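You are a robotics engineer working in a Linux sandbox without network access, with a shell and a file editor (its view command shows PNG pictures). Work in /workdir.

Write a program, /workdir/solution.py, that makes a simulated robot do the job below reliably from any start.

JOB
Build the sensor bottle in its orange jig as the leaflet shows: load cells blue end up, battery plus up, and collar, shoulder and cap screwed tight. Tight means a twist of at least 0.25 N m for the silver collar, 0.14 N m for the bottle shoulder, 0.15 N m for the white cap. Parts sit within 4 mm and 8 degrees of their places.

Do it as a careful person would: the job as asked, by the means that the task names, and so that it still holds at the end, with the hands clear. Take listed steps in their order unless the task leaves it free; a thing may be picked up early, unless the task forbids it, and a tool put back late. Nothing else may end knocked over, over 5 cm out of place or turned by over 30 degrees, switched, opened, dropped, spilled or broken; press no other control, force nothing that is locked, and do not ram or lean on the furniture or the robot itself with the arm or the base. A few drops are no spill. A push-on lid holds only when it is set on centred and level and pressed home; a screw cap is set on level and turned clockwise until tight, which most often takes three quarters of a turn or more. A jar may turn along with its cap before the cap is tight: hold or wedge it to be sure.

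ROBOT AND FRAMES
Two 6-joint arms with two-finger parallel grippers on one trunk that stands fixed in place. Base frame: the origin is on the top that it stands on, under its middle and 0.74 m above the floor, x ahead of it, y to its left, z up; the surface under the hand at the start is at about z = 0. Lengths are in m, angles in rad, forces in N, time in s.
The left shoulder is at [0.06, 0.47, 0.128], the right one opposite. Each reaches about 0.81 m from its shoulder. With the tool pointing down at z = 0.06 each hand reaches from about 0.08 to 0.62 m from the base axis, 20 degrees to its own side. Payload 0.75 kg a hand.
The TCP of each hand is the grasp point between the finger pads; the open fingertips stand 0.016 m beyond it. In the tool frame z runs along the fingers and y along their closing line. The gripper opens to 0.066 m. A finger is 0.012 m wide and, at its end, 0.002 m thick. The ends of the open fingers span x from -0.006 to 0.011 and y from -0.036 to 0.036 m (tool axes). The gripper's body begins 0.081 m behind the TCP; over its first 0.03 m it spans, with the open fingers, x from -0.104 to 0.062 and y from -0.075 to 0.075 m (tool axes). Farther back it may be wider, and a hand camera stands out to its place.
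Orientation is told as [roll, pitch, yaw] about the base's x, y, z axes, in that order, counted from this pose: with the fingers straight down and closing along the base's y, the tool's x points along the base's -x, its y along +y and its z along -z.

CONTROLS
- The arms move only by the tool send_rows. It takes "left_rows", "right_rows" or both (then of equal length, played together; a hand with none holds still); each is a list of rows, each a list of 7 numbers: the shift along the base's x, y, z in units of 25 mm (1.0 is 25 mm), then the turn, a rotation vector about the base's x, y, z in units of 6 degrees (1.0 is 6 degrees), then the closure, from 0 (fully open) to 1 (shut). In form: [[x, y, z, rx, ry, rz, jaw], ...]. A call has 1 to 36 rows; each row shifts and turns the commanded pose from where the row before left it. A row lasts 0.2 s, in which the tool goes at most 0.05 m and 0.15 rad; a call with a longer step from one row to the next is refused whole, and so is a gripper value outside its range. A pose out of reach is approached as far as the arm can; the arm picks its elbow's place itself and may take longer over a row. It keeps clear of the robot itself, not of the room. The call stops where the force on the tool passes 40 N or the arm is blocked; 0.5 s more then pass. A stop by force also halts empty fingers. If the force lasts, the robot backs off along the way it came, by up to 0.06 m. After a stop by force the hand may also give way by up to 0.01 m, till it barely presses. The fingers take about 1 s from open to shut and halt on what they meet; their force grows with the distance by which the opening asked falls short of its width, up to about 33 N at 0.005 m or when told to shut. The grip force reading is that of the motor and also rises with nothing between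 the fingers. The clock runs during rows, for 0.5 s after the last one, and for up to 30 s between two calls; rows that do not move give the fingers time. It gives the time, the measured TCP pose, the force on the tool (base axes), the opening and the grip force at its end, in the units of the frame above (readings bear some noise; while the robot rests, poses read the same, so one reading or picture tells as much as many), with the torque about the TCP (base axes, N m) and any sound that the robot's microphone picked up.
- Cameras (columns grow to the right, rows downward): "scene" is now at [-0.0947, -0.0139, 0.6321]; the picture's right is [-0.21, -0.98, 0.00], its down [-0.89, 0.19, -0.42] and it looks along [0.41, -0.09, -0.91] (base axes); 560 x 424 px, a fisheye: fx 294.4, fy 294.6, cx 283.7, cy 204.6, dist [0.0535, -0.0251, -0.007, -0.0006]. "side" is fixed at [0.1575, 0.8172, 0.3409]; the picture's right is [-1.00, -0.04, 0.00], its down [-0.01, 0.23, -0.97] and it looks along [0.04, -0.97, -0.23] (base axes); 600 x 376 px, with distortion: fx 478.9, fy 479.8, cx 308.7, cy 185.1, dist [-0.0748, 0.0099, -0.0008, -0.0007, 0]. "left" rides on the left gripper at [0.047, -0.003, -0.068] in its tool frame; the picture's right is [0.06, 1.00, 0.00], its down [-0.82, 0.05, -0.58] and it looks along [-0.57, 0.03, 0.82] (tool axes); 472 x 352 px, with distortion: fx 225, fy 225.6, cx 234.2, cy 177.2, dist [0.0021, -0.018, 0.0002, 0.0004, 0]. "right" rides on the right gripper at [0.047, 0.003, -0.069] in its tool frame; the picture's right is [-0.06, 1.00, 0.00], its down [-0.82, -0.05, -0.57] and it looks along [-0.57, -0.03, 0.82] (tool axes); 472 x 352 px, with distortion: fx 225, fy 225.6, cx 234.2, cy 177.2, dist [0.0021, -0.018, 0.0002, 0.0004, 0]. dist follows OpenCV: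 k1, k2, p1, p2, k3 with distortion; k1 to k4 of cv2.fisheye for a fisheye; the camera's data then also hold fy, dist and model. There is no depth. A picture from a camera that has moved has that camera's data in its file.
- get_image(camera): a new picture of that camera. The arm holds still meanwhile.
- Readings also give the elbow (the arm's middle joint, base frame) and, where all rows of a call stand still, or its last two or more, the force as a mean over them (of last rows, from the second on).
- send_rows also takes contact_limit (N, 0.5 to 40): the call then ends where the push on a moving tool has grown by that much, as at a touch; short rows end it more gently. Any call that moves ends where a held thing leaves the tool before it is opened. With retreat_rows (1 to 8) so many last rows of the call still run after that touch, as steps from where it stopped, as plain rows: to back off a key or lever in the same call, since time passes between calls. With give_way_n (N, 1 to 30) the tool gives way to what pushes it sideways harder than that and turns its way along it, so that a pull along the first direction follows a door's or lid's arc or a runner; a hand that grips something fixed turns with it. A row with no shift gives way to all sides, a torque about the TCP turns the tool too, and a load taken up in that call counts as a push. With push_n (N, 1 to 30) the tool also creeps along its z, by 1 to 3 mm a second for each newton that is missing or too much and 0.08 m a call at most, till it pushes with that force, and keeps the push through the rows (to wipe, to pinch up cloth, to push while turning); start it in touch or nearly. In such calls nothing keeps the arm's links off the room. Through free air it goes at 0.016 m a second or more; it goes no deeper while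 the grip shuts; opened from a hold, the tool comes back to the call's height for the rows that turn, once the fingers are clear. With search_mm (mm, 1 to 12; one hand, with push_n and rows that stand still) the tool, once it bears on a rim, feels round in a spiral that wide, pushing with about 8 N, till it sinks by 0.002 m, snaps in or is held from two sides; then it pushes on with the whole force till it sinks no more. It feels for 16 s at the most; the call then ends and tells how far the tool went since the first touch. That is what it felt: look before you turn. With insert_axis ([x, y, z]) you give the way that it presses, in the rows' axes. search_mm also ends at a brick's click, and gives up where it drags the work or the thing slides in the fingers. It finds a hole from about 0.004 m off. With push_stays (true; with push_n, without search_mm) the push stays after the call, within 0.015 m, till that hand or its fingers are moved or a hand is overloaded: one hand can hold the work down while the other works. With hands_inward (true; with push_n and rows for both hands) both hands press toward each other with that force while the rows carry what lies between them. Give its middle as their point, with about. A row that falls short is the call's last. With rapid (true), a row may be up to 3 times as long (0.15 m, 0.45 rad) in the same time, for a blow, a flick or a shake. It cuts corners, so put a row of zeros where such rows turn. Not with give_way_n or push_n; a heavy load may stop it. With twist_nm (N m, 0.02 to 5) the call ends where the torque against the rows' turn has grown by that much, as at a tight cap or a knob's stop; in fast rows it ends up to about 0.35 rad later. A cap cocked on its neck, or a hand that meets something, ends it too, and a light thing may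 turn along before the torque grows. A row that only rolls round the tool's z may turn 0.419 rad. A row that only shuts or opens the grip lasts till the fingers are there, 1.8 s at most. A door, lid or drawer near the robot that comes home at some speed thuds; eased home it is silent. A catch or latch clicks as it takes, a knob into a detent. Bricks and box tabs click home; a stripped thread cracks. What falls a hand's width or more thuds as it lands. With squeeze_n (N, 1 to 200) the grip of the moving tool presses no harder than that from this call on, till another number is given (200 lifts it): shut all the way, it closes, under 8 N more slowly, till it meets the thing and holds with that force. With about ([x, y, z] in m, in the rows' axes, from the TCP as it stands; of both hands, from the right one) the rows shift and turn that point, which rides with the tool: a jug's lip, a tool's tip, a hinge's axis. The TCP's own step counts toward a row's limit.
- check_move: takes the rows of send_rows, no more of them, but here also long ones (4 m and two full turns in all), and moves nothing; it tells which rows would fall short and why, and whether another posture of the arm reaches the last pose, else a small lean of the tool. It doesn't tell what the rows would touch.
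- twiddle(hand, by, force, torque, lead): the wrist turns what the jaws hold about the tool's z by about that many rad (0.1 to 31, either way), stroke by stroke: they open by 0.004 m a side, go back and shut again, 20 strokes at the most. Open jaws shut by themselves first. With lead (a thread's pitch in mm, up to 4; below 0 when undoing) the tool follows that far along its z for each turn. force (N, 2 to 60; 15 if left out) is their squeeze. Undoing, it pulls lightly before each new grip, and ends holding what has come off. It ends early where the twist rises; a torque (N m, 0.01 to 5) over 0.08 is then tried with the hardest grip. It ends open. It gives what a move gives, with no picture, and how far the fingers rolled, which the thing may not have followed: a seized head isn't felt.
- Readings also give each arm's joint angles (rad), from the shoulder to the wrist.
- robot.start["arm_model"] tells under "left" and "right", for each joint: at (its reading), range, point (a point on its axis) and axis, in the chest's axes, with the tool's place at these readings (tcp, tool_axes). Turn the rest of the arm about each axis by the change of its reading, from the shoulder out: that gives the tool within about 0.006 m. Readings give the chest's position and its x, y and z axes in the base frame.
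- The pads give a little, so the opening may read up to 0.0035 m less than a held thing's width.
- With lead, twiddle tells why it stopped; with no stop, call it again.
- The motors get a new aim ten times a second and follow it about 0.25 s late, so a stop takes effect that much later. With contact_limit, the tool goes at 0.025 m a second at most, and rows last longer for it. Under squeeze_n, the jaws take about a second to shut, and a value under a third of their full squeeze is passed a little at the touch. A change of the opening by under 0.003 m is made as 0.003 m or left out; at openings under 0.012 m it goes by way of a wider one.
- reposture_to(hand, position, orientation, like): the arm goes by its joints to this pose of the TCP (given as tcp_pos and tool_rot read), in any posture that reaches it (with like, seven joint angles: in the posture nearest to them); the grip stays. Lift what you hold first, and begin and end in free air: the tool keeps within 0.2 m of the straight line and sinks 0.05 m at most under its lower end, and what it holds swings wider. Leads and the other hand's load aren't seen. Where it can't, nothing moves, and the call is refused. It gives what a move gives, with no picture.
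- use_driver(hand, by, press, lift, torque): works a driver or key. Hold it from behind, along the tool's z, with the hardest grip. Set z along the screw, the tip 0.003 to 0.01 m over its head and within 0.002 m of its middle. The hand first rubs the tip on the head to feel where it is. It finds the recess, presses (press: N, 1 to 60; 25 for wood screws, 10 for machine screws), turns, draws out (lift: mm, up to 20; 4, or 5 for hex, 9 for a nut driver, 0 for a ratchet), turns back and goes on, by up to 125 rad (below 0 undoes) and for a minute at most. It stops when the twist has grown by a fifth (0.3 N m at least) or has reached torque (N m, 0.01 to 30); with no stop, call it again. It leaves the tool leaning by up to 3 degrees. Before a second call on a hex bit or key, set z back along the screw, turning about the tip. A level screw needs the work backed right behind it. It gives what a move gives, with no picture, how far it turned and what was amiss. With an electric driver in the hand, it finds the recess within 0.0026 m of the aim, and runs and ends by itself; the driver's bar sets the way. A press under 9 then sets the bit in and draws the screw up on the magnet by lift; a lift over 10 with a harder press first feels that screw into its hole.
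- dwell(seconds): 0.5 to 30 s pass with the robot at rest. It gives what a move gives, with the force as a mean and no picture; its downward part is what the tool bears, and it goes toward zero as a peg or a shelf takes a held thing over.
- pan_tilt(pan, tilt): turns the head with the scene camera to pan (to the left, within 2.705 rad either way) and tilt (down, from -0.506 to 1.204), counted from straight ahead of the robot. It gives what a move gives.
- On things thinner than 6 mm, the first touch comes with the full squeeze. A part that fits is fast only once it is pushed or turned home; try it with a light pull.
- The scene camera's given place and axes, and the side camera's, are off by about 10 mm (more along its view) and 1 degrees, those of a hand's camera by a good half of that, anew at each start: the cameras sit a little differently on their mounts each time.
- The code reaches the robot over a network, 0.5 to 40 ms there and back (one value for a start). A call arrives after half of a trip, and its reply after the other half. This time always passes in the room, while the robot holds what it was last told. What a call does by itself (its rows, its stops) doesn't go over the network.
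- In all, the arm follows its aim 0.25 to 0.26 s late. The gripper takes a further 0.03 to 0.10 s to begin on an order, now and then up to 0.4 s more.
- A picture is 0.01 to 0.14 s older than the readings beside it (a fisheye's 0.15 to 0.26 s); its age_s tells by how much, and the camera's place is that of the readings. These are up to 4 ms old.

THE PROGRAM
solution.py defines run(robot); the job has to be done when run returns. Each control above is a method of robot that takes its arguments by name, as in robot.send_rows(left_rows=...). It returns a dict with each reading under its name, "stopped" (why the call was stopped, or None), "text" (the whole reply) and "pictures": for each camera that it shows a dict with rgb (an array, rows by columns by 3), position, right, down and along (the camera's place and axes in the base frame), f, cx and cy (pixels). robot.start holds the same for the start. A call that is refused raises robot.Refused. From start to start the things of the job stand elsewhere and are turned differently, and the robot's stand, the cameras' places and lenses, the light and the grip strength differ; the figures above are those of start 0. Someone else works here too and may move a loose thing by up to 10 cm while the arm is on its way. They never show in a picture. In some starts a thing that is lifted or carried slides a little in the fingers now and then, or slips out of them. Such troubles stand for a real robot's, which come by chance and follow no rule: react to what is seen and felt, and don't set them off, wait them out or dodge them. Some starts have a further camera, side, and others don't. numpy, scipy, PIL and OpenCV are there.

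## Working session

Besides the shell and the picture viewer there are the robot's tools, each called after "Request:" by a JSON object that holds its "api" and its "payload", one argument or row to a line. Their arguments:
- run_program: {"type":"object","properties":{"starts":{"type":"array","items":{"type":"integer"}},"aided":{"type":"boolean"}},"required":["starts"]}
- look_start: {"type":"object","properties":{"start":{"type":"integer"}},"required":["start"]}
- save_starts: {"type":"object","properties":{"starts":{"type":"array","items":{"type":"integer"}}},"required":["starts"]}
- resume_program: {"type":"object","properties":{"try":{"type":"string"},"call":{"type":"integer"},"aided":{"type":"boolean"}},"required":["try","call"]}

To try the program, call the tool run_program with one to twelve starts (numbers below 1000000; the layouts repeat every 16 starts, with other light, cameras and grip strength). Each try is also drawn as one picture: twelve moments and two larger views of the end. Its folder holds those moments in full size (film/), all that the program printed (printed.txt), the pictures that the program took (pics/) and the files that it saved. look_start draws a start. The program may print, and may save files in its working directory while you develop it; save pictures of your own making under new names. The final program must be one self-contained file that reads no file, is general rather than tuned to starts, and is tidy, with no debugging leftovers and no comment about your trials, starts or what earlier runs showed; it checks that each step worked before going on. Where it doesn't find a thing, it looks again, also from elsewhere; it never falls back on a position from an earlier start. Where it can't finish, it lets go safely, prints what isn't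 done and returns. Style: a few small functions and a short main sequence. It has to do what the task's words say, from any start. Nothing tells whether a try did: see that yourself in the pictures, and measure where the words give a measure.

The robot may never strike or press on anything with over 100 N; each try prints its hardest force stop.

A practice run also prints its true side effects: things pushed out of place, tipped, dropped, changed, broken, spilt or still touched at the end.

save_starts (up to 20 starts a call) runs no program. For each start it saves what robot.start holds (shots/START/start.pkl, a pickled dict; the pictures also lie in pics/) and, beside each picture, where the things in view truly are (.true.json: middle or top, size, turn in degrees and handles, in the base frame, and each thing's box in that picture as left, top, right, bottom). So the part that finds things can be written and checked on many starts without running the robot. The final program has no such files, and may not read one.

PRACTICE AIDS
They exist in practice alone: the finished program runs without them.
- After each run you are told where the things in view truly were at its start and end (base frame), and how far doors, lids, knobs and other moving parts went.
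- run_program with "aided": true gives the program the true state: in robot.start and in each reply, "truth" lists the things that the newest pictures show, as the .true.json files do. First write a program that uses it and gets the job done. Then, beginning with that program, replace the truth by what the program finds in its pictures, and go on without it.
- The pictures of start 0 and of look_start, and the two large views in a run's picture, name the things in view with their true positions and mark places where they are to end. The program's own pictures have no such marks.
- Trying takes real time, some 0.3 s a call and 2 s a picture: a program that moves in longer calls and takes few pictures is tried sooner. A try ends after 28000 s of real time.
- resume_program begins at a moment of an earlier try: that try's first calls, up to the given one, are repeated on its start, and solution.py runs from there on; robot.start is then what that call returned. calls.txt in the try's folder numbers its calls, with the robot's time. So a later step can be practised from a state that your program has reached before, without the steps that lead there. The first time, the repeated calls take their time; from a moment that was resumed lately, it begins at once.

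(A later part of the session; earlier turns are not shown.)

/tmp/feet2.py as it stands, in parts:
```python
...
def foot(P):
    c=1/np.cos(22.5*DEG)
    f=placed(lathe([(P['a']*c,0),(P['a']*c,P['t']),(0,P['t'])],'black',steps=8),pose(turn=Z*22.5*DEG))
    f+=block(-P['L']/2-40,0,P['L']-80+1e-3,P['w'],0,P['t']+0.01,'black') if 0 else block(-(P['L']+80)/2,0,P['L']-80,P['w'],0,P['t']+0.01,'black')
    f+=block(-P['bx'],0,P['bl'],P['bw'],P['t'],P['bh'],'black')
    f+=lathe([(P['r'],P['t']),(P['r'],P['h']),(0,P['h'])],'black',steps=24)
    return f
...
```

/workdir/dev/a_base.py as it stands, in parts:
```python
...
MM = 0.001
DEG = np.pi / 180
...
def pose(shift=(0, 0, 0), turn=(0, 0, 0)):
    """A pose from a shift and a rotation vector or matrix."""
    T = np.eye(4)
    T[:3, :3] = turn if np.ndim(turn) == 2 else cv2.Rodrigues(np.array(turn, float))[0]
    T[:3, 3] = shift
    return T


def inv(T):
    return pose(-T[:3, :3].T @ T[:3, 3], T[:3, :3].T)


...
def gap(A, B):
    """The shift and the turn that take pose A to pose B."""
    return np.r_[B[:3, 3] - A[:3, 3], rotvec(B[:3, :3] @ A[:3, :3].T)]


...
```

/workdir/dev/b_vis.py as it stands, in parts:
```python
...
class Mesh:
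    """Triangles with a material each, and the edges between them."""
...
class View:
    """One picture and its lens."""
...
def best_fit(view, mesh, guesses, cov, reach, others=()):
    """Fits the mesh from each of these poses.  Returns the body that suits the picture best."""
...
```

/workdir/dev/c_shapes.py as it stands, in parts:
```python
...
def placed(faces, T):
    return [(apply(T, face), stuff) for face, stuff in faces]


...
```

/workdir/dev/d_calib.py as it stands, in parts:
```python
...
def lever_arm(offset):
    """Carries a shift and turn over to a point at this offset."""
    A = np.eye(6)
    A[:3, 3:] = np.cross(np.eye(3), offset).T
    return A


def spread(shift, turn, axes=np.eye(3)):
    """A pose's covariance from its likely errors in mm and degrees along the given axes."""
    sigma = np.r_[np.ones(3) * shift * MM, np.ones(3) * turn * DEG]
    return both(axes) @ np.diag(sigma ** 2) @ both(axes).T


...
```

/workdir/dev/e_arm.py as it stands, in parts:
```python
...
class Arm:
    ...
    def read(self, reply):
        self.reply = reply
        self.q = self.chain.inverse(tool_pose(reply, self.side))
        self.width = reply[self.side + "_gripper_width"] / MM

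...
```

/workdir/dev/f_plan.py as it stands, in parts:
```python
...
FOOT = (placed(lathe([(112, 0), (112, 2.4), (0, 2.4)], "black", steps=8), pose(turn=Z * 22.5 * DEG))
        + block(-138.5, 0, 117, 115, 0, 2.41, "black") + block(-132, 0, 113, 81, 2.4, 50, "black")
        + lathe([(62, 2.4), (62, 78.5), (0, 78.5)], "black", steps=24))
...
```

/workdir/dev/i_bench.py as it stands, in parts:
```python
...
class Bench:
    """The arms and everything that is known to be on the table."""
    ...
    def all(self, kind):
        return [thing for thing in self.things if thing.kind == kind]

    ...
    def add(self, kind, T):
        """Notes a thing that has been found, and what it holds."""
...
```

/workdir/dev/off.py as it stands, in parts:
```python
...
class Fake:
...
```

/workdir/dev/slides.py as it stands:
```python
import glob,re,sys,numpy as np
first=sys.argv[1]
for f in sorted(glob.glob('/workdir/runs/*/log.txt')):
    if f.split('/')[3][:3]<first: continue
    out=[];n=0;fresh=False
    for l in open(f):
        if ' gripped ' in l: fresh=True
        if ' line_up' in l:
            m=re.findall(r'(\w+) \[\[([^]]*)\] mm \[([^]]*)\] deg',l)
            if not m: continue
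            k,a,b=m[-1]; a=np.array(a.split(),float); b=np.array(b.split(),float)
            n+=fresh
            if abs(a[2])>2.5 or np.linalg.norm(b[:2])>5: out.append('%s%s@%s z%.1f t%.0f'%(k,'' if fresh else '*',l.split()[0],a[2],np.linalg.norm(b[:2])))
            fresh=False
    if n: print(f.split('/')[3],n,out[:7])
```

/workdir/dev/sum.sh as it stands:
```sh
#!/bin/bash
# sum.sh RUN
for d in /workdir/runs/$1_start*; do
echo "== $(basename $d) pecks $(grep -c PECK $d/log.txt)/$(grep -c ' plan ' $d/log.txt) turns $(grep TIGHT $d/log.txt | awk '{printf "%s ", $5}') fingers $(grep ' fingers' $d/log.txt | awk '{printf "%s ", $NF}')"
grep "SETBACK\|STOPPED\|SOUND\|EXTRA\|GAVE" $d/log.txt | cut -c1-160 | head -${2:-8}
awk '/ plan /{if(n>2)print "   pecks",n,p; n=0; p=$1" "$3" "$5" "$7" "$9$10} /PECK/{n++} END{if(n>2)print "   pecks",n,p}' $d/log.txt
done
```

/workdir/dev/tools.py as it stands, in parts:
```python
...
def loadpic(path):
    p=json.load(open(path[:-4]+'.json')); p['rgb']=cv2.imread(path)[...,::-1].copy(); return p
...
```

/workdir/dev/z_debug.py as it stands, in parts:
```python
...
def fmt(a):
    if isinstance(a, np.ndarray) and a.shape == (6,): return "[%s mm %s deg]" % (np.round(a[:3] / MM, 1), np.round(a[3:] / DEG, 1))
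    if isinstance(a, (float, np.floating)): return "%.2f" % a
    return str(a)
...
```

Request:
{"api": "run_program", "payload": {
  "starts": [49,36,64,65,66,67,69,70,72,73],
  "aided": true
}}

```text
start 49: the program ran to its end; ended at 1719 s after 1475 calls; force stops 0; side effects: none; picture: runs/046_start49/film.png
truly, at the start (base frame, m): load cell middle [0.225, 0.277, 0.038], turned 0.0 degrees; black grip pad middle [0.281, 0.277, 0.051], turned 180.0 degrees; load cell middle [0.225, 0.222, 0.038], turned 0.0 degrees; black grip pad middle [0.281, 0.222, 0.051], turned 180.0 degrees; load cell middle [0.225, 0.167, 0.038], turned 0.0 degrees; black grip pad middle [0.281, 0.167, 0.051], turned 180.0 degrees; load cell middle [0.225, 0.112, 0.038], turned 0.0 degrees; black grip pad middle [0.281, 0.112, 0.051], turned 180.0 degrees; brass weight middle [0.32, -0.125, 0.062], turned -90.0 degrees; purple sensor board middle [0.381, 0.012, 0.007], turned 135.0 degrees; yellow battery middle [0.397, -0.059, 0.011], turned -1.0 degrees; teal light ring middle [0.106, -0.047, 0.005], turned -2.0 degrees; silver collar middle [0.023, -0.248, 0.015], turned 31.0 degrees; bottle shoulder middle [0.269, -0.312, 0.025], turned -138.0 degrees; white cap middle [0.185, -0.118, 0.009], turned 29.0 degrees; bottle frame middle [0.255, -0.02, 0.066], turned -90.0 degrees
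truly, at the end (base frame, m): load cell middle [0.271, -0.02, 0.058], turned -1.0 degrees; black grip pad middle [0.281, -0.02, 0.072], turned -1.0 degrees; load cell middle [0.238, -0.02, 0.058], turned 179.0 degrees; black grip pad middle [0.255, 0.006, 0.072], turned 89.0 degrees; load cell middle [0.255, -0.004, 0.058], turned -91.0 degrees; black grip pad middle [0.229, -0.019, 0.072], turned 179.0 degrees; load cell middle [0.254, -0.037, 0.058], turned 89.0 degrees; black grip pad middle [0.254, -0.045, 0.072], turned -91.0 degrees; brass weight middle [0.254, -0.02, 0.082], turned -66.0 degrees; purple sensor board middle [0.255, -0.019, 0.147], turned 134.0 degrees; yellow battery middle [0.255, -0.019, 0.153], turned -2.0 degrees; teal light ring middle [0.255, -0.02, 0.186], turned -39.0 degrees; silver collar middle [0.255, -0.02, 0.131], turned -31.0 degrees; bottle shoulder middle [0.255, -0.02, 0.163], turned -7.0 degrees; white cap middle [0.255, -0.02, 0.198], turned -134.0 degrees; oscilloscope scale knob middle [0.509, -0.545, 0.115], turned to 0.0 degrees (shut 0.0, open 270.0)
truly, parts that move: oscilloscope scale knob turns from 0 (shut) to 270 (open) degrees: 0 at the start, 0 to 0 on the way, 0 at the end; oscilloscope power button slides from 0 (shut) to 2 (open) mm: -0 at the start, -0 to -0 on the way, -0 at the end

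start 36: the program ran to its end; ended at 1003 s after 843 calls; force stops 0; side effects: none; picture: runs/046_start36/film.png
truly, at the start (base frame, m): load cell middle [0.275, 0.227, 0.038], turned 0.0 degrees; black grip pad middle [0.331, 0.227, 0.051], turned 180.0 degrees; load cell middle [0.275, 0.172, 0.038], turned 0.0 degrees; black grip pad middle [0.331, 0.172, 0.051], turned 180.0 degrees; load cell middle [0.275, 0.117, 0.038], turned 0.0 degrees; black grip pad middle [0.331, 0.117, 0.051], turned 180.0 degrees; load cell middle [0.275, 0.062, 0.038], turned 0.0 degrees; black grip pad middle [0.331, 0.062, 0.051], turned 180.0 degrees; brass weight middle [0.37, -0.175, 0.062], turned -90.0 degrees; purple sensor board middle [0.109, -0.338, 0.007], turned 53.0 degrees; yellow battery middle [0.117, -0.083, 0.011], turned -64.0 degrees; teal light ring middle [0.426, -0.006, 0.005], turned 146.0 degrees; silver collar middle [0.191, -0.06, 0.015], turned 159.0 degrees; bottle shoulder middle [0.255, -0.333, 0.025], turned -92.0 degrees; white cap middle [0.162, -0.141, 0.009], turned -161.0 degrees; bottle frame middle [0.305, -0.07, 0.066], turned -90.0 degrees
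truly, at the end (base frame, m): load cell middle [0.305, -0.053, 0.058], turned -91.0 degrees; black grip pad middle [0.305, -0.044, 0.072], turned 89.0 degrees; load cell middle [0.288, -0.07, 0.058], turned -1.0 degrees; black grip pad middle [0.331, -0.071, 0.072], turned -2.0 degrees; load cell middle [0.305, -0.086, 0.058], turned 89.0 degrees; black grip pad middle [0.279, -0.07, 0.072], turned 179.0 degrees; load cell middle [0.321, -0.07, 0.058], turned 179.0 degrees; black grip pad middle [0.304, -0.096, 0.072], turned -91.0 degrees; brass weight middle [0.305, -0.07, 0.082], turned -66.0 degrees; purple sensor board middle [0.109, -0.338, 0.007], turned 53.0 degrees; yellow battery middle [0.117, -0.083, 0.011], turned -64.0 degrees; teal light ring middle [0.426, -0.006, 0.005], turned 146.0 degrees; silver collar middle [0.305, -0.07, 0.131], turned 66.0 degrees; bottle shoulder middle [0.255, -0.333, 0.025], turned -92.0 degrees; white cap middle [0.162, -0.141, 0.009], turned -161.0 degrees; oscilloscope scale knob middle [0.559, -0.595, 0.115], turned to 0.0 degrees (shut 0.0, open 270.0)
truly, parts that move: oscilloscope scale knob turns from 0 (shut) to 270 (open) degrees: 0 at the start, 0 to 0 on the way, 0 at the end
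Stopped, as there is no way to bring the board to its place.  Not done: board, battery, shoulder, ring, cap.

start 64: the program ran to its end; ended at 1663 s after 1380 calls; force stops 0; side effects: none; picture: runs/046_start64/film.png
truly, at the start (base frame, m): load cell middle [0.225, 0.278, 0.038], turned 0.0 degrees; black grip pad middle [0.281, 0.277, 0.051], turned 180.0 degrees; load cell middle [0.225, 0.223, 0.038], turned 0.0 degrees; black grip pad middle [0.281, 0.222, 0.051], turned 180.0 degrees; load cell middle [0.225, 0.168, 0.038], turned 0.0 degrees; black grip pad middle [0.281, 0.168, 0.051], turned 180.0 degrees; load cell middle [0.225, 0.113, 0.038], turned 0.0 degrees; black grip pad middle [0.281, 0.112, 0.051], turned 180.0 degrees; brass weight middle [0.32, -0.125, 0.062], turned -90.0 degrees; purple sensor board middle [0.304, -0.31, 0.007], turned -175.0 degrees; yellow battery middle [0.205, -0.256, 0.011], turned 74.0 degrees; teal light ring middle [0.118, -0.112, 0.005], turned 56.0 degrees; silver collar middle [0.147, 0.007, 0.015], turned 7.0 degrees; bottle shoulder middle [0.362, -0.014, 0.025], turned 66.0 degrees; white cap middle [0.192, -0.125, 0.009], turned -129.0 degrees; bottle frame middle [0.255, -0.02, 0.066], turned -90.0 degrees
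truly, at the end (base frame, m): load cell middle [0.239, -0.02, 0.058], turned 179.0 degrees; black grip pad middle [0.281, -0.021, 0.072], turned -2.0 degrees; load cell middle [0.272, -0.02, 0.058], turned -1.0 degrees; black grip pad middle [0.256, 0.005, 0.072], turned 88.0 degrees; load cell middle [0.255, -0.004, 0.058], turned -91.0 degrees; black grip pad middle [0.229, -0.019, 0.072], turned 179.0 degrees; load cell middle [0.255, -0.037, 0.058], turned 89.0 degrees; black grip pad middle [0.255, -0.046, 0.072], turned -91.0 degrees; brass weight middle [0.255, -0.02, 0.082], turned -79.0 degrees; purple sensor board middle [0.256, -0.02, 0.147], turned -129.0 degrees; yellow battery middle [0.256, -0.02, 0.153], turned 58.0 degrees; teal light ring middle [0.255, -0.02, 0.186], turned 39.0 degrees; silver collar middle [0.255, -0.02, 0.131], turned -82.0 degrees; bottle shoulder middle [0.255, -0.02, 0.163], turned 125.0 degrees; white cap middle [0.255, -0.02, 0.198], turned 117.0 degrees; oscilloscope scale knob middle [0.509, -0.545, 0.115], turned to 0.0 degrees (shut 0.0, open 270.0)
truly, parts that move: oscilloscope level knob turns from 0 (shut) to 270 (open) degrees: 0 at the start, 0 to 0 on the way, 0 at the end; oscilloscope scale knob turns from 0 (shut) to 270 (open) degrees: 0 at the start, 0 to 0 on the way, 0 at the end

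start 65: the program ran to its end; ended at 1654 s after 1389 calls; force stops 0; side effects: none; picture: runs/046_start65/film.png
truly, at the start (base frame, m): load cell middle [0.225, 0.277, 0.038], turned 0.0 degrees; black grip pad middle [0.281, 0.277, 0.051], turned 180.0 degrees; load cell middle [0.225, 0.222, 0.038], turned 0.0 degrees; black grip pad middle [0.281, 0.222, 0.051], turned 180.0 degrees; load cell middle [0.225, 0.167, 0.038], turned 0.0 degrees; black grip pad middle [0.281, 0.167, 0.051], turned 180.0 degrees; load cell middle [0.225, 0.112, 0.038], turned 0.0 degrees; black grip pad middle [0.281, 0.112, 0.051], turned 180.0 degrees; brass weight middle [0.32, -0.125, 0.062], turned -90.0 degrees; purple sensor board middle [0.381, 0.012, 0.007], turned 135.0 degrees; yellow battery middle [0.397, -0.059, 0.011], turned -1.0 degrees; teal light ring middle [0.106, -0.047, 0.005], turned -2.0 degrees; silver collar middle [0.023, -0.248, 0.015], turned 31.0 degrees; bottle shoulder middle [0.269, -0.312, 0.025], turned -138.0 degrees; white cap middle [0.185, -0.118, 0.009], turned 29.0 degrees; bottle frame middle [0.255, -0.02, 0.066], turned -90.0 degrees
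truly, at the end (base frame, m): load cell middle [0.239, -0.02, 0.058], turned 179.0 degrees; black grip pad middle [0.281, -0.021, 0.072], turned -1.0 degrees; load cell middle [0.272, -0.02, 0.058], turned -1.0 degrees; black grip pad middle [0.256, 0.006, 0.072], turned 89.0 degrees; load cell middle [0.255, -0.004, 0.058], turned -91.0 degrees; black grip pad middle [0.229, -0.019, 0.072], turned 178.0 degrees; load cell middle [0.255, -0.037, 0.058], turned 89.0 degrees; black grip pad middle [0.254, -0.046, 0.072], turned -91.0 degrees; brass weight middle [0.255, -0.02, 0.082], turned -64.0 degrees; purple sensor board middle [0.256, -0.02, 0.147], turned 135.0 degrees; yellow battery middle [0.256, -0.02, 0.153], turned -2.0 degrees; teal light ring middle [0.255, -0.02, 0.186], turned 22.0 degrees; silver collar middle [0.255, -0.02, 0.131], turned -32.0 degrees; bottle shoulder middle [0.255, -0.02, 0.163], turned -12.0 degrees; white cap middle [0.255, -0.02, 0.198], turned -115.0 degrees; oscilloscope scale knob middle [0.509, -0.545, 0.115], turned to 0.0 degrees (shut 0.0, open 270.0)
truly, parts that move: oscilloscope scale knob turns from 0 (shut) to 270 (open) degrees: 0 at the start, 0 to 0 on the way, 0 at the end; oscilloscope power button slides from 0 (shut) to 2 (open) mm: -0 at the start, -0 to -0 on the way, -0 at the end

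start 66: the program ran to its end; ended at 1501 s after 1320 calls; force stops 0; side effects: none; picture: runs/046_start66/film.png
truly, at the start (base frame, m): load cell middle [0.225, 0.378, 0.038], turned 0.0 degrees; black grip pad middle [0.281, 0.378, 0.051], turned 180.0 degrees; load cell middle [0.225, 0.323, 0.038], turned 0.0 degrees; black grip pad middle [0.281, 0.322, 0.051], turned 180.0 degrees; load cell middle [0.225, 0.268, 0.038], turned 0.0 degrees; black grip pad middle [0.281, 0.268, 0.051], turned 180.0 degrees; load cell middle [0.225, 0.213, 0.038], turned 0.0 degrees; black grip pad middle [0.281, 0.212, 0.051], turned 180.0 degrees; brass weight middle [0.32, -0.025, 0.062], turned -90.0 degrees; purple sensor board middle [0.089, -0.09, 0.007], turned -52.0 degrees; yellow battery middle [0.294, -0.14, 0.011], turned -60.0 degrees; teal light ring middle [0.237, -0.089, 0.005], turned 83.0 degrees; silver collar middle [0.129, 0.051, 0.015], turned -132.0 degrees; bottle shoulder middle [0.159, -0.324, 0.025], turned -63.0 degrees; white cap middle [0.452, -0.103, 0.009], turned 63.0 degrees; oscilloscope time knob middle [0.504, -0.486, 0.115], turned to 0.0 degrees (shut 0.0, open 270.0)
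truly, at the end (base frame, m): load cell middle [0.239, 0.08, 0.058], turned -180.0 degrees; black grip pad middle [0.255, 0.106, 0.072], turned 90.0 degrees; load cell middle [0.272, 0.08, 0.058], turned 0.0 degrees; black grip pad middle [0.281, 0.08, 0.072], turned 0.0 degrees; load cell middle [0.255, 0.064, 0.058], turned -90.0 degrees; black grip pad middle [0.255, 0.055, 0.072], turned -91.0 degrees; load cell middle [0.256, 0.097, 0.058], turned -90.0 degrees; black grip pad middle [0.23, 0.08, 0.072], turned 180.0 degrees; brass weight middle [0.255, 0.08, 0.082], turned -116.0 degrees; purple sensor board middle [0.256, 0.079, 0.147], turned -12.0 degrees; yellow battery middle [0.256, 0.079, 0.153], turned -89.0 degrees; teal light ring middle [0.255, 0.08, 0.186], turned 95.0 degrees; silver collar middle [0.255, 0.08, 0.131], turned -129.0 degrees; bottle shoulder middle [0.255, 0.08, 0.163], turned 46.0 degrees; white cap middle [0.255, 0.08, 0.198], turned 51.0 degrees; oscilloscope time knob middle [0.504, -0.486, 0.115], turned to 0.0 degrees (shut 0.0, open 270.0)
truly, parts that move: oscilloscope time knob turns from 0 (shut) to 270 (open) degrees: 0 at the start, 0 to 0 on the way, 0 at the end; oscilloscope scale knob turns from 0 (shut) to 270 (open) degrees: 0 at the start, 0 to 0 on the way, 0 at the end; oscilloscope level knob turns from 0 (shut) to 270 (open) degrees: 0 at the start, 0 to 0 on the way, 0 at the end; oscilloscope power button slides from 0 (shut) to 2 (open) mm: -0 at the start, -0 to -0 on the way, -0 at the end

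start 67: the program ran to its end; ended at 1726 s after 1540 calls; force stops 0; side effects: none; picture: runs/046_start67/film.png
truly, at the start (base frame, m): load cell middle [0.275, 0.177, 0.038], turned 0.0 degrees; black grip pad middle [0.331, 0.177, 0.051], turned 180.0 degrees; load cell middle [0.275, 0.122, 0.038], turned 0.0 degrees; black grip pad middle [0.331, 0.122, 0.051], turned 180.0 degrees; load cell middle [0.275, 0.067, 0.038], turned 0.0 degrees; black grip pad middle [0.331, 0.067, 0.051], turned 180.0 degrees; load cell middle [0.275, 0.012, 0.038], turned 0.0 degrees; black grip pad middle [0.331, 0.012, 0.051], turned 180.0 degrees; brass weight middle [0.37, -0.225, 0.062], turned -90.0 degrees; purple sensor board middle [0.154, -0.132, 0.007], turned -48.0 degrees; yellow battery middle [0.431, -0.204, 0.011], turned -153.0 degrees; teal light ring middle [0.254, -0.551, 0.005], turned -116.0 degrees; silver collar middle [0.425, -0.053, 0.015], turned -146.0 degrees; bottle shoulder middle [0.263, -0.436, 0.025], turned -138.0 degrees; white cap middle [0.272, -0.231, 0.009], turned 132.0 degrees; bottle frame middle [0.305, -0.12, 0.066], turned -90.0 degrees
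truly, at the end (base frame, m): load cell middle [0.305, -0.103, 0.058], turned -91.0 degrees; black grip pad middle [0.279, -0.12, 0.072], turned 178.0 degrees; load cell middle [0.288, -0.12, 0.058], turned -1.0 degrees; black grip pad middle [0.305, -0.095, 0.072], turned 89.0 degrees; load cell middle [0.305, -0.137, 0.058], turned 89.0 degrees; black grip pad middle [0.331, -0.121, 0.072], turned -2.0 degrees; load cell middle [0.321, -0.121, 0.058], turned -1.0 degrees; black grip pad middle [0.305, -0.146, 0.072], turned -91.0 degrees; brass weight middle [0.305, -0.121, 0.082], turned -64.0 degrees; purple sensor board middle [0.305, -0.119, 0.147], turned -51.0 degrees; yellow battery middle [0.305, -0.119, 0.153], turned -159.0 degrees; teal light ring middle [0.305, -0.12, 0.185], turned -43.0 degrees; silver collar middle [0.305, -0.12, 0.131], turned -98.0 degrees; bottle shoulder middle [0.305, -0.12, 0.163], turned -51.0 degrees; white cap middle [0.305, -0.12, 0.198], turned 139.0 degrees; oscilloscope scale knob middle [0.559, -0.645, 0.115], turned to 0.0 degrees (shut 0.0, open 270.0)
truly, parts that move: oscilloscope scale knob turns from 0 (shut) to 270 (open) degrees: 0 at the start, 0 to 0 on the way, 0 at the end; oscilloscope level knob turns from 0 (shut) to 270 (open) degrees: 0 at the start, 0 to 0 on the way, 0 at the end

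start 69: the program ran to its end; ended at 1746 s after 1467 calls; force stops 0; side effects: none; picture: runs/046_start69/film.png
truly, at the start (base frame, m): load cell middle [0.225, 0.227, 0.038], turned 0.0 degrees; black grip pad middle [0.281, 0.227, 0.051], turned 180.0 degrees; load cell middle [0.225, 0.172, 0.038], turned 0.0 degrees; black grip pad middle [0.281, 0.172, 0.051], turned 180.0 degrees; load cell middle [0.225, 0.117, 0.038], turned 0.0 degrees; black grip pad middle [0.281, 0.117, 0.051], turned 180.0 degrees; load cell middle [0.225, 0.062, 0.038], turned 0.0 degrees; black grip pad middle [0.281, 0.062, 0.051], turned 180.0 degrees; brass weight middle [0.32, -0.175, 0.062], turned -90.0 degrees; purple sensor board middle [0.137, -0.079, 0.007], turned -81.0 degrees; yellow battery middle [0.273, -0.333, 0.011], turned -31.0 degrees; teal light ring middle [0.181, -0.358, 0.005], turned -13.0 degrees; silver collar middle [0.381, 0.089, 0.015], turned -173.0 degrees; bottle shoulder middle [0.233, -0.234, 0.025], turned -112.0 degrees; white cap middle [0.148, -0.213, 0.009], turned 43.0 degrees; bottle frame middle [0.255, -0.07, 0.066], turned -90.0 degrees
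truly, at the end (base frame, m): load cell middle [0.238, -0.07, 0.058], turned 180.0 degrees; black grip pad middle [0.281, -0.07, 0.072], turned 0.0 degrees; load cell middle [0.255, -0.054, 0.058], turned -90.0 degrees; black grip pad middle [0.229, -0.07, 0.072], turned 180.0 degrees; load cell middle [0.255, -0.087, 0.058], turned -90.0 degrees; black grip pad middle [0.255, -0.096, 0.072], turned -90.0 degrees; load cell middle [0.271, -0.07, 0.058], turned 0.0 degrees; black grip pad middle [0.255, -0.045, 0.072], turned 90.0 degrees; brass weight middle [0.255, -0.07, 0.082], turned -56.0 degrees; purple sensor board middle [0.256, -0.07, 0.147], turned -150.0 degrees; yellow battery middle [0.256, -0.071, 0.153], turned -10.0 degrees; teal light ring middle [0.255, -0.07, 0.185], turned -150.0 degrees; silver collar middle [0.255, -0.07, 0.131], turned 138.0 degrees; bottle shoulder middle [0.255, -0.07, 0.163], turned -23.0 degrees; white cap middle [0.255, -0.07, 0.198], turned -12.0 degrees; oscilloscope scale knob middle [0.509, -0.595, 0.115], turned to 0.0 degrees (shut 0.0, open 270.0)
truly, parts that move: oscilloscope scale knob turns from 0 (shut) to 270 (open) degrees: 0 at the start, 0 to 0 on the way, 0 at the end

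start 70: the program ran to its end; ended at 1637 s after 1407 calls; force stops 0; side effects: none; picture: runs/046_start70/film.png
truly, at the start (base frame, m): load cell middle [0.225, 0.228, 0.038], turned 0.0 degrees; black grip pad middle [0.281, 0.228, 0.051], turned 180.0 degrees; load cell middle [0.225, 0.173, 0.038], turned 0.0 degrees; black grip pad middle [0.281, 0.172, 0.051], turned 180.0 degrees; load cell middle [0.225, 0.118, 0.038], turned 0.0 degrees; black grip pad middle [0.281, 0.118, 0.051], turned 180.0 degrees; load cell middle [0.225, 0.063, 0.038], turned 0.0 degrees; black grip pad middle [0.281, 0.063, 0.051], turned 180.0 degrees; brass weight middle [0.32, -0.175, 0.062], turned -90.0 degrees; purple sensor board middle [0.346, -0.49, 0.007], turned 62.0 degrees; yellow battery middle [0.296, -0.358, 0.011], turned -135.0 degrees; teal light ring middle [0.455, -0.25, 0.005], turned 172.0 degrees; silver collar middle [0.18, -0.173, 0.015], turned -57.0 degrees; bottle shoulder middle [0.332, 0.026, 0.025], turned 109.0 degrees; white cap middle [0.154, -0.094, 0.009], turned -97.0 degrees; bottle leaflet middle [0.513, 0.061, 0.133], turned -91.0 degrees
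truly, at the end (base frame, m): load cell middle [0.239, -0.069, 0.058], turned 179.0 degrees; black grip pad middle [0.281, -0.071, 0.072], turned 0.0 degrees; load cell middle [0.255, -0.053, 0.058], turned -91.0 degrees; black grip pad middle [0.229, -0.07, 0.072], turned 179.0 degrees; load cell middle [0.255, -0.086, 0.058], turned -91.0 degrees; black grip pad middle [0.255, -0.096, 0.072], turned -91.0 degrees; load cell middle [0.272, -0.07, 0.058], turned 179.0 degrees; black grip pad middle [0.256, -0.045, 0.072], turned 89.0 degrees; brass weight middle [0.255, -0.07, 0.082], turned -62.0 degrees; purple sensor board middle [0.255, -0.07, 0.147], turned 139.0 degrees; yellow battery middle [0.255, -0.07, 0.153], turned -120.0 degrees; teal light ring middle [0.255, -0.07, 0.186], turned -99.0 degrees; silver collar middle [0.255, -0.07, 0.131], turned -103.0 degrees; bottle shoulder middle [0.255, -0.07, 0.163], turned -21.0 degrees; white cap middle [0.255, -0.07, 0.198], turned -106.0 degrees; oscilloscope scale knob middle [0.509, -0.595, 0.115], turned to 0.0 degrees (shut 0.0, open 270.0)
truly, parts that move: oscilloscope power button slides from 0 (shut) to 2 (open) mm: -0 at the start, -0 to -0 on the way, -0 at the end; oscilloscope scale knob turns from 0 (shut) to 270 (open) degrees: 0 at the start, 0 to 0 on the way, 0 at the end; oscilloscope level knob turns from 0 (shut) to 270 (open) degrees: 0 at the start, 0 to 0 on the way, 0 at the end

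start 72: the program ran to its end; ended at 1667 s after 1391 calls; force stops 0; side effects: none; picture: runs/046_start72/film.png
truly, at the start (base frame, m): load cell middle [0.275, 0.227, 0.038], turned 0.0 degrees; black grip pad middle [0.331, 0.227, 0.051], turned 180.0 degrees; load cell middle [0.275, 0.172, 0.038], turned 0.0 degrees; black grip pad middle [0.331, 0.172, 0.051], turned 180.0 degrees; load cell middle [0.275, 0.117, 0.038], turned 0.0 degrees; black grip pad middle [0.331, 0.117, 0.051], turned 180.0 degrees; load cell middle [0.275, 0.062, 0.038], turned 0.0 degrees; black grip pad middle [0.331, 0.062, 0.051], turned 180.0 degrees; brass weight middle [0.37, -0.175, 0.062], turned -90.0 degrees; purple sensor board middle [0.459, -0.254, 0.007], turned -36.0 degrees; yellow battery middle [0.153, -0.043, 0.011], turned 17.0 degrees; teal light ring middle [0.458, -0.331, 0.005], turned 71.0 degrees; silver collar middle [0.175, 0.032, 0.015], turned 97.0 degrees; bottle shoulder middle [0.406, -0.055, 0.025], turned -163.0 degrees; white cap middle [0.258, -0.284, 0.009], turned -164.0 degrees; bottle frame middle [0.305, -0.07, 0.066], turned -90.0 degrees
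truly, at the end (base frame, m): load cell middle [0.289, -0.07, 0.058], turned -1.0 degrees; black grip pad middle [0.305, -0.044, 0.072], turned 88.0 degrees; load cell middle [0.305, -0.054, 0.058], turned -91.0 degrees; black grip pad middle [0.331, -0.071, 0.072], turned -1.0 degrees; load cell middle [0.304, -0.087, 0.058], turned 89.0 degrees; black grip pad middle [0.279, -0.07, 0.072], turned 179.0 degrees; load cell middle [0.321, -0.071, 0.058], turned 179.0 degrees; black grip pad middle [0.304, -0.096, 0.072], turned -92.0 degrees; brass weight middle [0.305, -0.07, 0.082], turned -58.0 degrees; purple sensor board middle [0.306, -0.07, 0.147], turned 6.0 degrees; yellow battery middle [0.306, -0.07, 0.153], turned -32.0 degrees; teal light ring middle [0.305, -0.07, 0.185], turned 102.0 degrees; silver collar middle [0.305, -0.07, 0.131], turned 65.0 degrees; bottle shoulder middle [0.305, -0.07, 0.163], turned 38.0 degrees; white cap middle [0.305, -0.07, 0.198], turned -159.0 degrees; oscilloscope scale knob middle [0.559, -0.595, 0.115], turned to 0.0 degrees (shut 0.0, open 270.0)
truly, parts that move: oscilloscope scale knob turns from 0 (shut) to 270 (open) degrees: 0 at the start, 0 to 0 on the way, 0 at the end; oscilloscope power button slides from 0 (shut) to 2 (open) mm: -0 at the start, -0 to -0 on the way, -0 at the end

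start 73: the program ran to its end; ended at 1819 s after 1587 calls; force stops 0; side effects: none; picture: runs/046_start73/film.png
truly, at the start (base frame, m): load cell middle [0.175, 0.277, 0.038], turned 0.0 degrees; black grip pad middle [0.231, 0.277, 0.051], turned 180.0 degrees; load cell middle [0.175, 0.222, 0.038], turned 0.0 degrees; black grip pad middle [0.231, 0.222, 0.051], turned 180.0 degrees; load cell middle [0.175, 0.167, 0.038], turned 0.0 degrees; black grip pad middle [0.231, 0.167, 0.051], turned 180.0 degrees; load cell middle [0.175, 0.112, 0.038], turned 0.0 degrees; black grip pad middle [0.231, 0.112, 0.051], turned 180.0 degrees; brass weight middle [0.27, -0.125, 0.062], turned -90.0 degrees; purple sensor board middle [0.195, -0.3, 0.007], turned 27.0 degrees; yellow battery middle [0.319, -0.228, 0.011], turned -30.0 degrees; teal light ring middle [0.397, -0.22, 0.005], turned -94.0 degrees; silver collar middle [0.101, -0.257, 0.015], turned 41.0 degrees; bottle shoulder middle [0.082, -0.089, 0.025], turned 86.0 degrees; white cap middle [0.332, -0.064, 0.009], turned -165.0 degrees; bottle leaflet middle [0.5, 0.059, 0.133], turned -93.0 degrees
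truly, at the end (base frame, m): load cell middle [0.188, -0.02, 0.058], turned 179.0 degrees; black grip pad middle [0.23, -0.021, 0.072], turned -1.0 degrees; load cell middle [0.221, -0.02, 0.058], turned -1.0 degrees; black grip pad middle [0.205, 0.006, 0.072], turned 88.0 degrees; load cell middle [0.205, -0.004, 0.058], turned -91.0 degrees; black grip pad middle [0.179, -0.019, 0.072], turned 179.0 degrees; load cell middle [0.204, -0.037, 0.058], turned 89.0 degrees; black grip pad middle [0.205, -0.046, 0.072], turned -92.0 degrees; brass weight middle [0.205, -0.02, 0.082], turned -80.0 degrees; purple sensor board middle [0.205, -0.02, 0.147], turned 55.0 degrees; yellow battery middle [0.206, -0.02, 0.153], turned -32.0 degrees; teal light ring middle [0.205, -0.02, 0.186], turned -22.0 degrees; silver collar middle [0.205, -0.02, 0.131], turned 28.0 degrees; bottle shoulder middle [0.205, -0.02, 0.163], turned 105.0 degrees; white cap middle [0.205, -0.02, 0.199], turned -35.0 degrees; oscilloscope scale knob middle [0.459, -0.545, 0.115], turned to 0.0 degrees (shut 0.0, open 270.0)
truly, parts that move: oscilloscope scale knob turns from 0 (shut) to 270 (open) degrees: 0 at the start, 0 to 0 on the way, 0 at the end; oscilloscope power button slides from 0 (shut) to 2 (open) mm: -0 at the start, -0 to -0 on the way, -0 at the end
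```

```bash
cd /workdir; dev/sum.sh 046 6 | cut -c1-130; python dev/slides.py 046 | grep -v '\[\]'; grep -B4 TIGHT runs/046_start73/log.txt | tail -5 | cut -c1-260; awk '$1>=770' runs/046_start36/log.txt | grep -v "   step" | cut -c1-130 | tail -32 | head -12
```

```text
== 046_start36 pecks 13/11 turns 3.05  fingers 1.00/230 1.00/253 
 822 SETBACK there is no way to bring the board to its place [([0.109, -0.338, 0.007], 53.0, 0)]
 825 SETBACK there is no way to bring the board to its place [([0.109, -0.338, 0.007], 53.0, 0)]
 828 SETBACK there is no way to bring the board to its place [([0.109, -0.338, 0.007], 53.0, 0)]
 831 SETBACK there is no way to bring the board to its place [([0.109, -0.338, 0.007], 53.0, 0)]
 834 SETBACK there is no way to bring the board to its place [([0.109, -0.338, 0.007], 53.0, 0)]
 837 SETBACK there is no way to bring the board to its place [([0.109, -0.338, 0.007], 53.0, 0)]
   pecks 3 376 pad left t15 direct
== 046_start49 pecks 22/17 turns 3.08 1.98 2.08  fingers 1.00/217 1.00/249 
   pecks 4 389 pad left t15 direct
== 046_start64 pecks 19/18 turns 3.04 1.99 2.19  fingers 1.00/210 1.00/235 
 790 SETBACK the battery has been moved [([0.212, -0.169, 0.011], 70.0, 0)]
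   pecks 3 333 pad right t20 direct
== 046_start65 pecks 18/18 turns 3.07 1.98 2.07  fingers 1.00/202 1.00/192 
1151 SETBACK the ring has been moved [([0.156, 0.009, 0.005], -5.0, 0)]
== 046_start66 pecks 16/16 turns 3.05 1.99 2.12  fingers 1.00/251 1.00/188 
 796 SETBACK the board is not seen in its place [([0.255, 0.08, 0.147], -6.0, 0)]
== 046_start67 pecks 18/18 turns 3.96 2.00 2.06  fingers 1.00/196 1.00/192 
== 046_start69 pecks 21/18 turns 3.10 2.02 2.13  fingers 1.00/197 1.00/222 
 968 SETBACK the shoulder has been moved [([0.219, -0.229, 0.026], -170.0, 106)]
   pecks 3 260 cell right t-4 direct
== 046_start70 pecks 17/17 turns 3.05 2.01 2.03  fingers 1.00/202 1.00/197 
== 046_start72 pecks 18/18 turns 3.05 2.01 2.03  fingers 1.00/206 1.00/256 
== 046_start73 pecks 18/19 turns 3.04 1.99 4.65  fingers 1.00/236 1.00/246 3)] 
 436 SETBACK the fingers do not get round the pad [([0.231, 0.222, 0.051], 180.0, 3)]
 854 SETBACK the board is not seen in its place [([0.204, -0.02, 0.147], 57.0, 0)]
1267 SETBACK the cap has been moved [([0.362, -0.121, 0.009], -165.0, 0)]
046_start65 17 ['cell@111 z1.5 t6']
046_start72 18 ['cell@292 z3.5 t13']
046_start73 17 ['pad@308 z-3.8 t3']
1567    step h 0.2 drop 0.8 sunk 2.0 pressing -4.3 fz 3.5
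1567 lowered [[-0.4 -0.7 -0.2] mm [ 0.6 -0.5  0. ] deg]
1568 gripped 33.00
1579 stroke cap [15 12 12 14 11 14 15 15 13 33 39] [203.1 -20.2 192. ] [202.3 -19.9 211.8]
1585 TIGHT cap turns 4.65 [([0.205, -0.02, 0.199], 53.0, 0)] [([0.205, -0.02, 0.066], -91.0, 0)]
 831 search cap 3.10 [ 170.  -155.5    0. ] 0.75/23
 831 search board 2.74 [ 109.8 -357.7    0. ] 0.86/29
 831 SETBACK there is no way to bring the board to its place [([0.109, -0.338, 0.007], 53.0, 0)]
 834 overview [[10.3 -2.6 -8.3] mm [1.2 0.4 0.1] deg] 0.45/290
 834 search shoulder 5.13 [ 284.1 -324.6   37.9] 0.97/55
 834 search battery 2.14 [125.5 -94.    0. ] 0.75/24
 834 search ring 3.95 [448.7 -19.6   0. ] 0.86/34
 834 search cap 3.11 [ 170.  -155.5    0. ] 0.75/23
 834 search board 2.76 [ 110.  -357.8    0. ] 0.86/29
 834 SETBACK there is no way to bring the board to its place [([0.109, -0.338, 0.007], 53.0, 0)]
 837 overview [[  9.3  -2.6 -10.4] mm [1.1 0.4 0.3] deg] 0.46/299
 837 search shoulder 5.39 [ 284.1 -324.6   37.9] 1.00/58
```

```bash
cd /workdir/runs; grep -h overview 046_start36/log.txt | head -3 | cut -c1-90; grep -h overview 043_start36/log.txt | head -3| cut -c1-90; for d in 04[56]*; do echo -n "$(grep overview $d/log.txt | awk '{print $NF}' | sort | sed -n '1p;$p' | tr '\n' ' ')| "; done; echo; awk '$1>=1280' 046_start73/log.txt | grep "PECK\|BOTTOM\|PLACED\|stroke\|spot\|lowered" | sed 's/stroke cap \[[^]]*\]/stroke/' | cut -c1-130
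```

```text
   5 overview [[ 5.4 -4.8  8. ] mm [2.1 0.3 0.2] deg] 0.42/283
 572 overview [[  9.2  -1.8 -10.8] mm [1.1 0.4 0.3] deg] 0.44/285
 822 overview [[ 5.  -3.7  8.1] mm [2.  0.3 0.2] deg] 0.39/283
   5 overview [[ 5.9 -4.6  7.9] mm [2.1 0.4 0.2] deg] 0.41/287
 903 overview [[  7.2   0.2 -15.3] mm [0.7 0.3 0.5] deg] 0.47/329
1150 overview [[ 5.5 -4.3  8.1] mm [2.1 0.3 0.2] deg] 0.40/281
0.76/484 0.77/498 | 0.80/466 0.81/473 | 0.46/288 0.54/328 | 0.84/489 0.85/496 | 0.85/502 0.85/508 | 0.82/510 0.83/516 | 0.77/498 0.78/511 | 0.85/515 0.89/397 | 0.39/271 0.46/299 | 0.80/456 0.82/465 | 0.81/488 0.81/507 | 0.81/528 0.83/538 | 0.79/508 0.80/504 | 0.74/491 0.75/499 | 0.79/484 0.79/500 | 0.80/476 0.81/490 | 0.73/470 0.74/480 | 0.85/534 0.86/536 | 
1284 lowered [[-0.2 -0.6 -0.2] mm [-0.  -0.2  0. ] deg]
1311 PECK cap height 0.2 [[-0.9  0.5  0.2] mm [ 1.6 -0.3  0.1] deg] [0.4, -0.2, 8.5]
1312 BOTTOM [[ 0.1  0.6 -0.3] mm [ 1.1 -0.1  0.1] deg]
1320 spot cap [[-0.2  0.2  1.1] mm [ 0.5 -0.4  1.1] deg] 0.83/120
1320 PLACED cap [[-0.2  0.2  1.1] mm [ 0.5 -0.4  1.1] deg] [([0.205, -0.02, 0.205], -149.0, 0)] [([0.205, -0.02, 0.066], -90.0, 0)
1323 spot cap [[-0.   0.2  1.7] mm [ 0.1 -0.   0.2] deg] 0.74/87
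1326 lowered [[-0.2 -1.3 -0.6] mm [ 0.9 -0.2  0.1] deg]
1360 stroke [203.5 -19.7 198.4] [203.5 -20.4 222.4]
1369 spot cap [[-1.1 -1.1  0.3] mm [-0.   0.1  0.1] deg] 0.43/49
1376 lowered [[-0.2  0.7 -0.1] mm [ 0.1 -0.2 -0.4] deg]
1411 stroke [203.5 -19.9 194.1] [201.9 -22.2 216.1]
1418 spot cap [[-2.1 -1.5  0.4] mm [ 0.2 -0.2  0.6] deg] 0.33/47
1421 lowered [[-0.5 -0.6 -0.7] mm [ 1.1 -0.4 -0.2] deg]
1455 stroke [203.5 -19.9 191.4] [202.9 -20.4 216.1]
1464 spot cap [[-2.2 -2.2  0.8] mm [0.  0.1 0.1] deg] 0.35/51
1468 lowered [[-0.2 -1.8  0.2] mm [ 1.2 -0.6 -0.3] deg]
1505 stroke [203.5 -19.9 190.7] [201.1 -20.9 209.5]
1514 spot cap [[-1.  -0.9  0.4] mm [ 0.1 -0.3  0.5] deg] 0.41/55
1520 lowered [[-0.   0.9 -0.7] mm [ 0.4 -0.4 -0.1] deg]
1556 stroke [203.5 -19.9 190.7] [200.7 -24.  211.3]
1562 spot cap [[-0.4 -0.3  1.4] mm [-0.1  0.1  0.1] deg] 0.70/88
1567 lowered [[-0.4 -0.7 -0.2] mm [ 0.6 -0.5  0. ] deg]
1579 stroke [203.1 -20.2 192. ] [202.3 -19.9 211.8]
```

View /workdir/runs/046_start36/ov/0834.jpg

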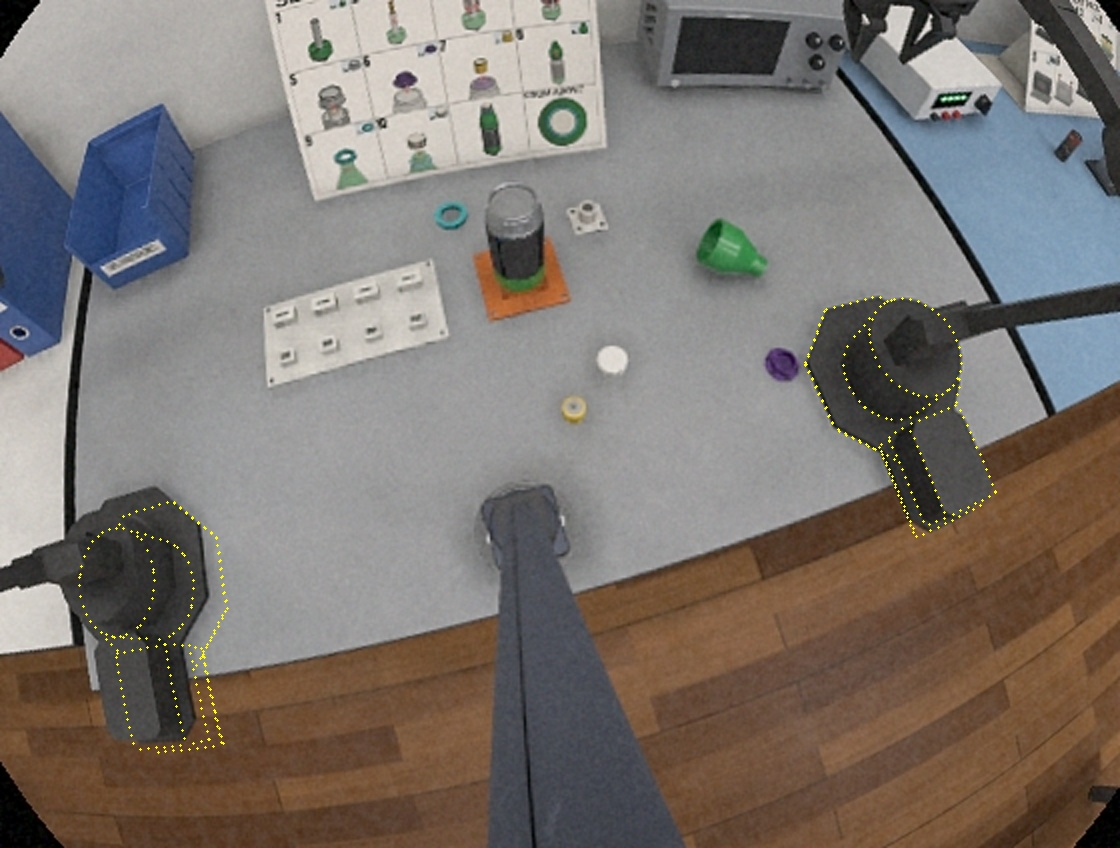

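```bash
cd /workdir/dev; cat > /tmp/ovt.py <<'EOF'
exec(open('/workdir/dev/off.py').read())
import time
bench=Bench(Fake(0))
feet = Mesh([face for foot in bench.all("foot") for face in placed(FOOT, pose(foot.T[:3, 3] / MM))])
seen=set()
for d in sorted(glob.glob('/workdir/runs/0[2-9]*_start*'))[::-1]:
    n=d.split('start')[1]
    fs=sorted(f for f in glob.glob(d+'/pics/*scene.png') if not os.path.basename(f).startswith('000'))
    if n in seen or not fs: continue
    seen.add(n)
    view=View(loadpic(fs[0])); told=inv(view.T); A=lever_arm(told[:3,3])
    old=best_fit(view, feet, [told], A @ spread(8, 0.8) @ A.T, 15)
    t0=time.time()
    G=[pose(Z*depth*MM, Z*roll*DEG)@told for depth in (-25,0,25) for roll in (-1.5,0,1.5)]
    bodies=[best_fit(view, feet, [g], A @ spread([10,10,12], 1) @ A.T, 15) for g in G]
    new=max(bodies,key=lambda b:b.match)
    print(n,'old %.2f new %.2f'%(old.match,new.match),''.join('x' if b.match>new.match-0.05 else '.' for b in bodies),fmt(gap(told@view.T,new.T@view.T)),'%.1fs'%(time.time()-t0))
EOF
python /tmp/ovt.py
```

```text
73 old 0.87 new 0.86 xxxxxx... [[ -0.9  -4.7 -17.5] mm [0.  1.1 0.2] deg] 0.8s
72 old 0.73 new 0.73 ...xx.xxx [[ 4.8 -0.4  5.8] mm [-0.6  0.6 -0.9] deg] 0.8s
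70 old 0.80 new 0.80 xx..xx... [[  2.4  -6.  -11. ] mm [ 0.5  0.4 -0.2] deg] 0.7s
69 old 0.79 new 0.79 .x.xxx..x [[ 4.   8.1 -9.3] mm [-0.1 -0.8  0.1] deg] 0.7s
67 old 0.75 new 0.74 ...xx.xxx [[-7.7  6.5  2.6] mm [-1.8  0.6 -1.7] deg] 0.7s
66 old 0.79 new 0.80 .xxxxx... [[ 10.5  -0.1 -11.6] mm [-1.1  0.5 -1. ] deg] 0.7s
65 old 0.81 new 0.81 xxxxxx... [[ 11.9  -9.3 -16.9] mm [ 0.9  0.2 -0.5] deg] 0.7s
64 old 0.81 new 0.80 ...xxx... [[-3.6 -9.7  3.2] mm [-0.3  0.7 -0.1] deg] 0.8s
49 old 0.81 new 0.81 ...xxxxxx [[-4.1 -9.2 14.3] mm [0.6 0.  0.6] deg] 0.7s
36 old 0.41 new 0.77 xxx..x... [[  9.8 -11.3 -24.7] mm [-0.1 -0.1  1.1] deg] 0.7s
62 old 0.85 new 0.85 ...xxx.x. [[ 1.7 -1.9  4. ] mm [ 0.1  0.1 -0.2] deg] 0.8s
61 old 0.77 new 0.77 .x.xxx... [[ 4.3 -5.2 -1. ] mm [-0.4  0.2 -0.8] deg] 0.7s
59 old 0.83 new 0.83 .xxxxx... [[ -4.    3.9 -10.6] mm [-0.6  0.3  0.6] deg] 0.7s
57 old 0.85 new 0.85 .x.xxx.x. [[-4.8 -2.9 -6.7] mm [ 0.3 -0.   0. ] deg] 0.8s
55 old 0.84 new 0.85 ...xxxxxx [[5.  5.7 2.6] mm [-1.4  0.1 -0.7] deg] 0.7s
50 old 0.47 new 0.78 .....xxxx [[-2.1 -3.2 16.1] mm [ 0.6 -0.5 -1.5] deg] 0.8s
37 old 0.77 new 0.77 .x.xxx... [[-3.2 -6.7 -7.4] mm [ 0.5 -0.4 -0.3] deg] 0.8s
51 old 0.73 new 0.73 xxxxx.... [[ -4.2  -6.1 -14.7] mm [ 0.2 -0.  -0. ] deg] 0.8s
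47 old 0.86 new 0.86 ...xxxxxx [[13.7 -3.4 15.1] mm [-0.5 -0.1  0. ] deg] 0.8s
44 old 0.46 new 0.80 xxxx..... [[  1.8   0.3 -31.5] mm [-0.4  0.5  0.2] deg] 0.8s
42 old 0.77 new 0.77 ...xxx..x [[-0.  -2.9 -0.4] mm [-0.3  0.5  0.6] deg] 0.8s
46 old 0.86 new 0.86 ...xxxxxx [[-10.7   2.4  -1.3] mm [-1.1 -1.  -0.1] deg] 0.8s
40 old 0.76 new 0.76 ...xxxxxx [[ 3.1 -1.7 13.7] mm [ 0.5  0.2 -1.4] deg] 0.8s
35 old 0.76 new 0.76 ...xxxxxx [[ 5.8 -0.9  4.5] mm [ 0.1 -0.3 -0.3] deg] 0.7s
32 old 0.84 new 0.84 xxxxxx... [[  2.8  -2.7 -16.7] mm [-0.1  1.3 -0.4] deg] 0.6s
6 old 0.79 new 0.79 xxx.xx... [[ -2.8  -9.  -27.4] mm [-0.6 -0.5 -0.2] deg] 0.6s
3 old 0.75 new 0.76 ...xxxxx. [[-17.1 -10.7   4.5] mm [-0.6 -0.6 -0.8] deg] 0.6s
29 old 0.84 new 0.85 .x.xxx..x [[ 3.1 -1.  -5.7] mm [-0.2 -0.   0.3] deg] 0.6s
28 old 0.82 new 0.85 xx.xxx... [[-1.9 -0.8 -5.4] mm [-0.1  0.2  0.7] deg] 0.6s
27 old 0.77 new 0.78 ...xxxxxx [[0.9 1.  9.4] mm [-0.2 -0.7 -0.5] deg] 0.6s
25 old 0.86 new 0.86 xxxxxx... [[  1.4  -3.6 -16.4] mm [0.6 1.  0.8] deg] 0.6s
24 old 0.75 new 0.74 ....xxxxx [[ 4.6 -3.5 13.8] mm [-1.   0.2 -0.5] deg] 0.6s
21 old 0.79 new 0.80 ...xxx..x [[0.9 3.6 3.6] mm [0.4 0.  2. ] deg] 0.6s
20 old 0.75 new 0.75 ...xxx..x [[-6.   0.9 -9.7] mm [ 0.  -1.2  0.2] deg] 0.6s
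16 old 0.81 new 0.82 xxxxxx... [[  3.5  -5.6 -15.9] mm [ 0.3 -0.2  0.7] deg] 0.6s
2 old 0.81 new 0.81 ...xxx... [[ 8.2 -7.  -3.8] mm [-0.2 -0.6  0.1] deg] 0.6s
4 old 0.75 new 0.75 ...xxxxxx [[-10.   -5.9  13.3] mm [-0.2  0.6  0.2] deg] 0.6s
1 old 0.81 new 0.81 ...xxxxxx [[-5.9 -2.8 13.3] mm [ 0.7  0.4 -0.3] deg] 0.7s
31 old 0.89 new 0.90 x.xxxxxxx [[ 0.1 -0.8  4.7] mm [-0.8  0.1 -1. ] deg] 0.5s
30 old 0.86 new 0.86 xxx.xx... [[  3.5  -7.8 -15.1] mm [-0.6 -0.1  0.5] deg] 0.6s
26 old 0.78 new 0.79 ...xx.xxx [[ 1.3 -7.1 13.9] mm [ 0.3  0.2 -0.1] deg] 0.6s
23 old 0.86 new 0.86 xx.xxxxxx [[-2.7  0.3  6.6] mm [-0.4 -0.4 -0.4] deg] 0.5s
22 old 0.81 new 0.82 xxxxxx..x [[ 2.3 -1.9 -9.6] mm [-0.4  0.1  0.3] deg] 0.6s
19 old 0.82 new 0.83 ..xxxxxxx [[-1.9 -9.6  8.7] mm [-1.1 -0.5 -0.4] deg] 0.5s
18 old 0.81 new 0.81 ...xxxxxx [[-4.9 -2.9  1.3] mm [ 0.  -0.6 -0.4] deg] 0.6s
17 old 0.90 new 0.90 xxxxxxx.. [[-1.6 -7.6 -7.6] mm [-0.3  0.6 -0.7] deg] 0.6s
```

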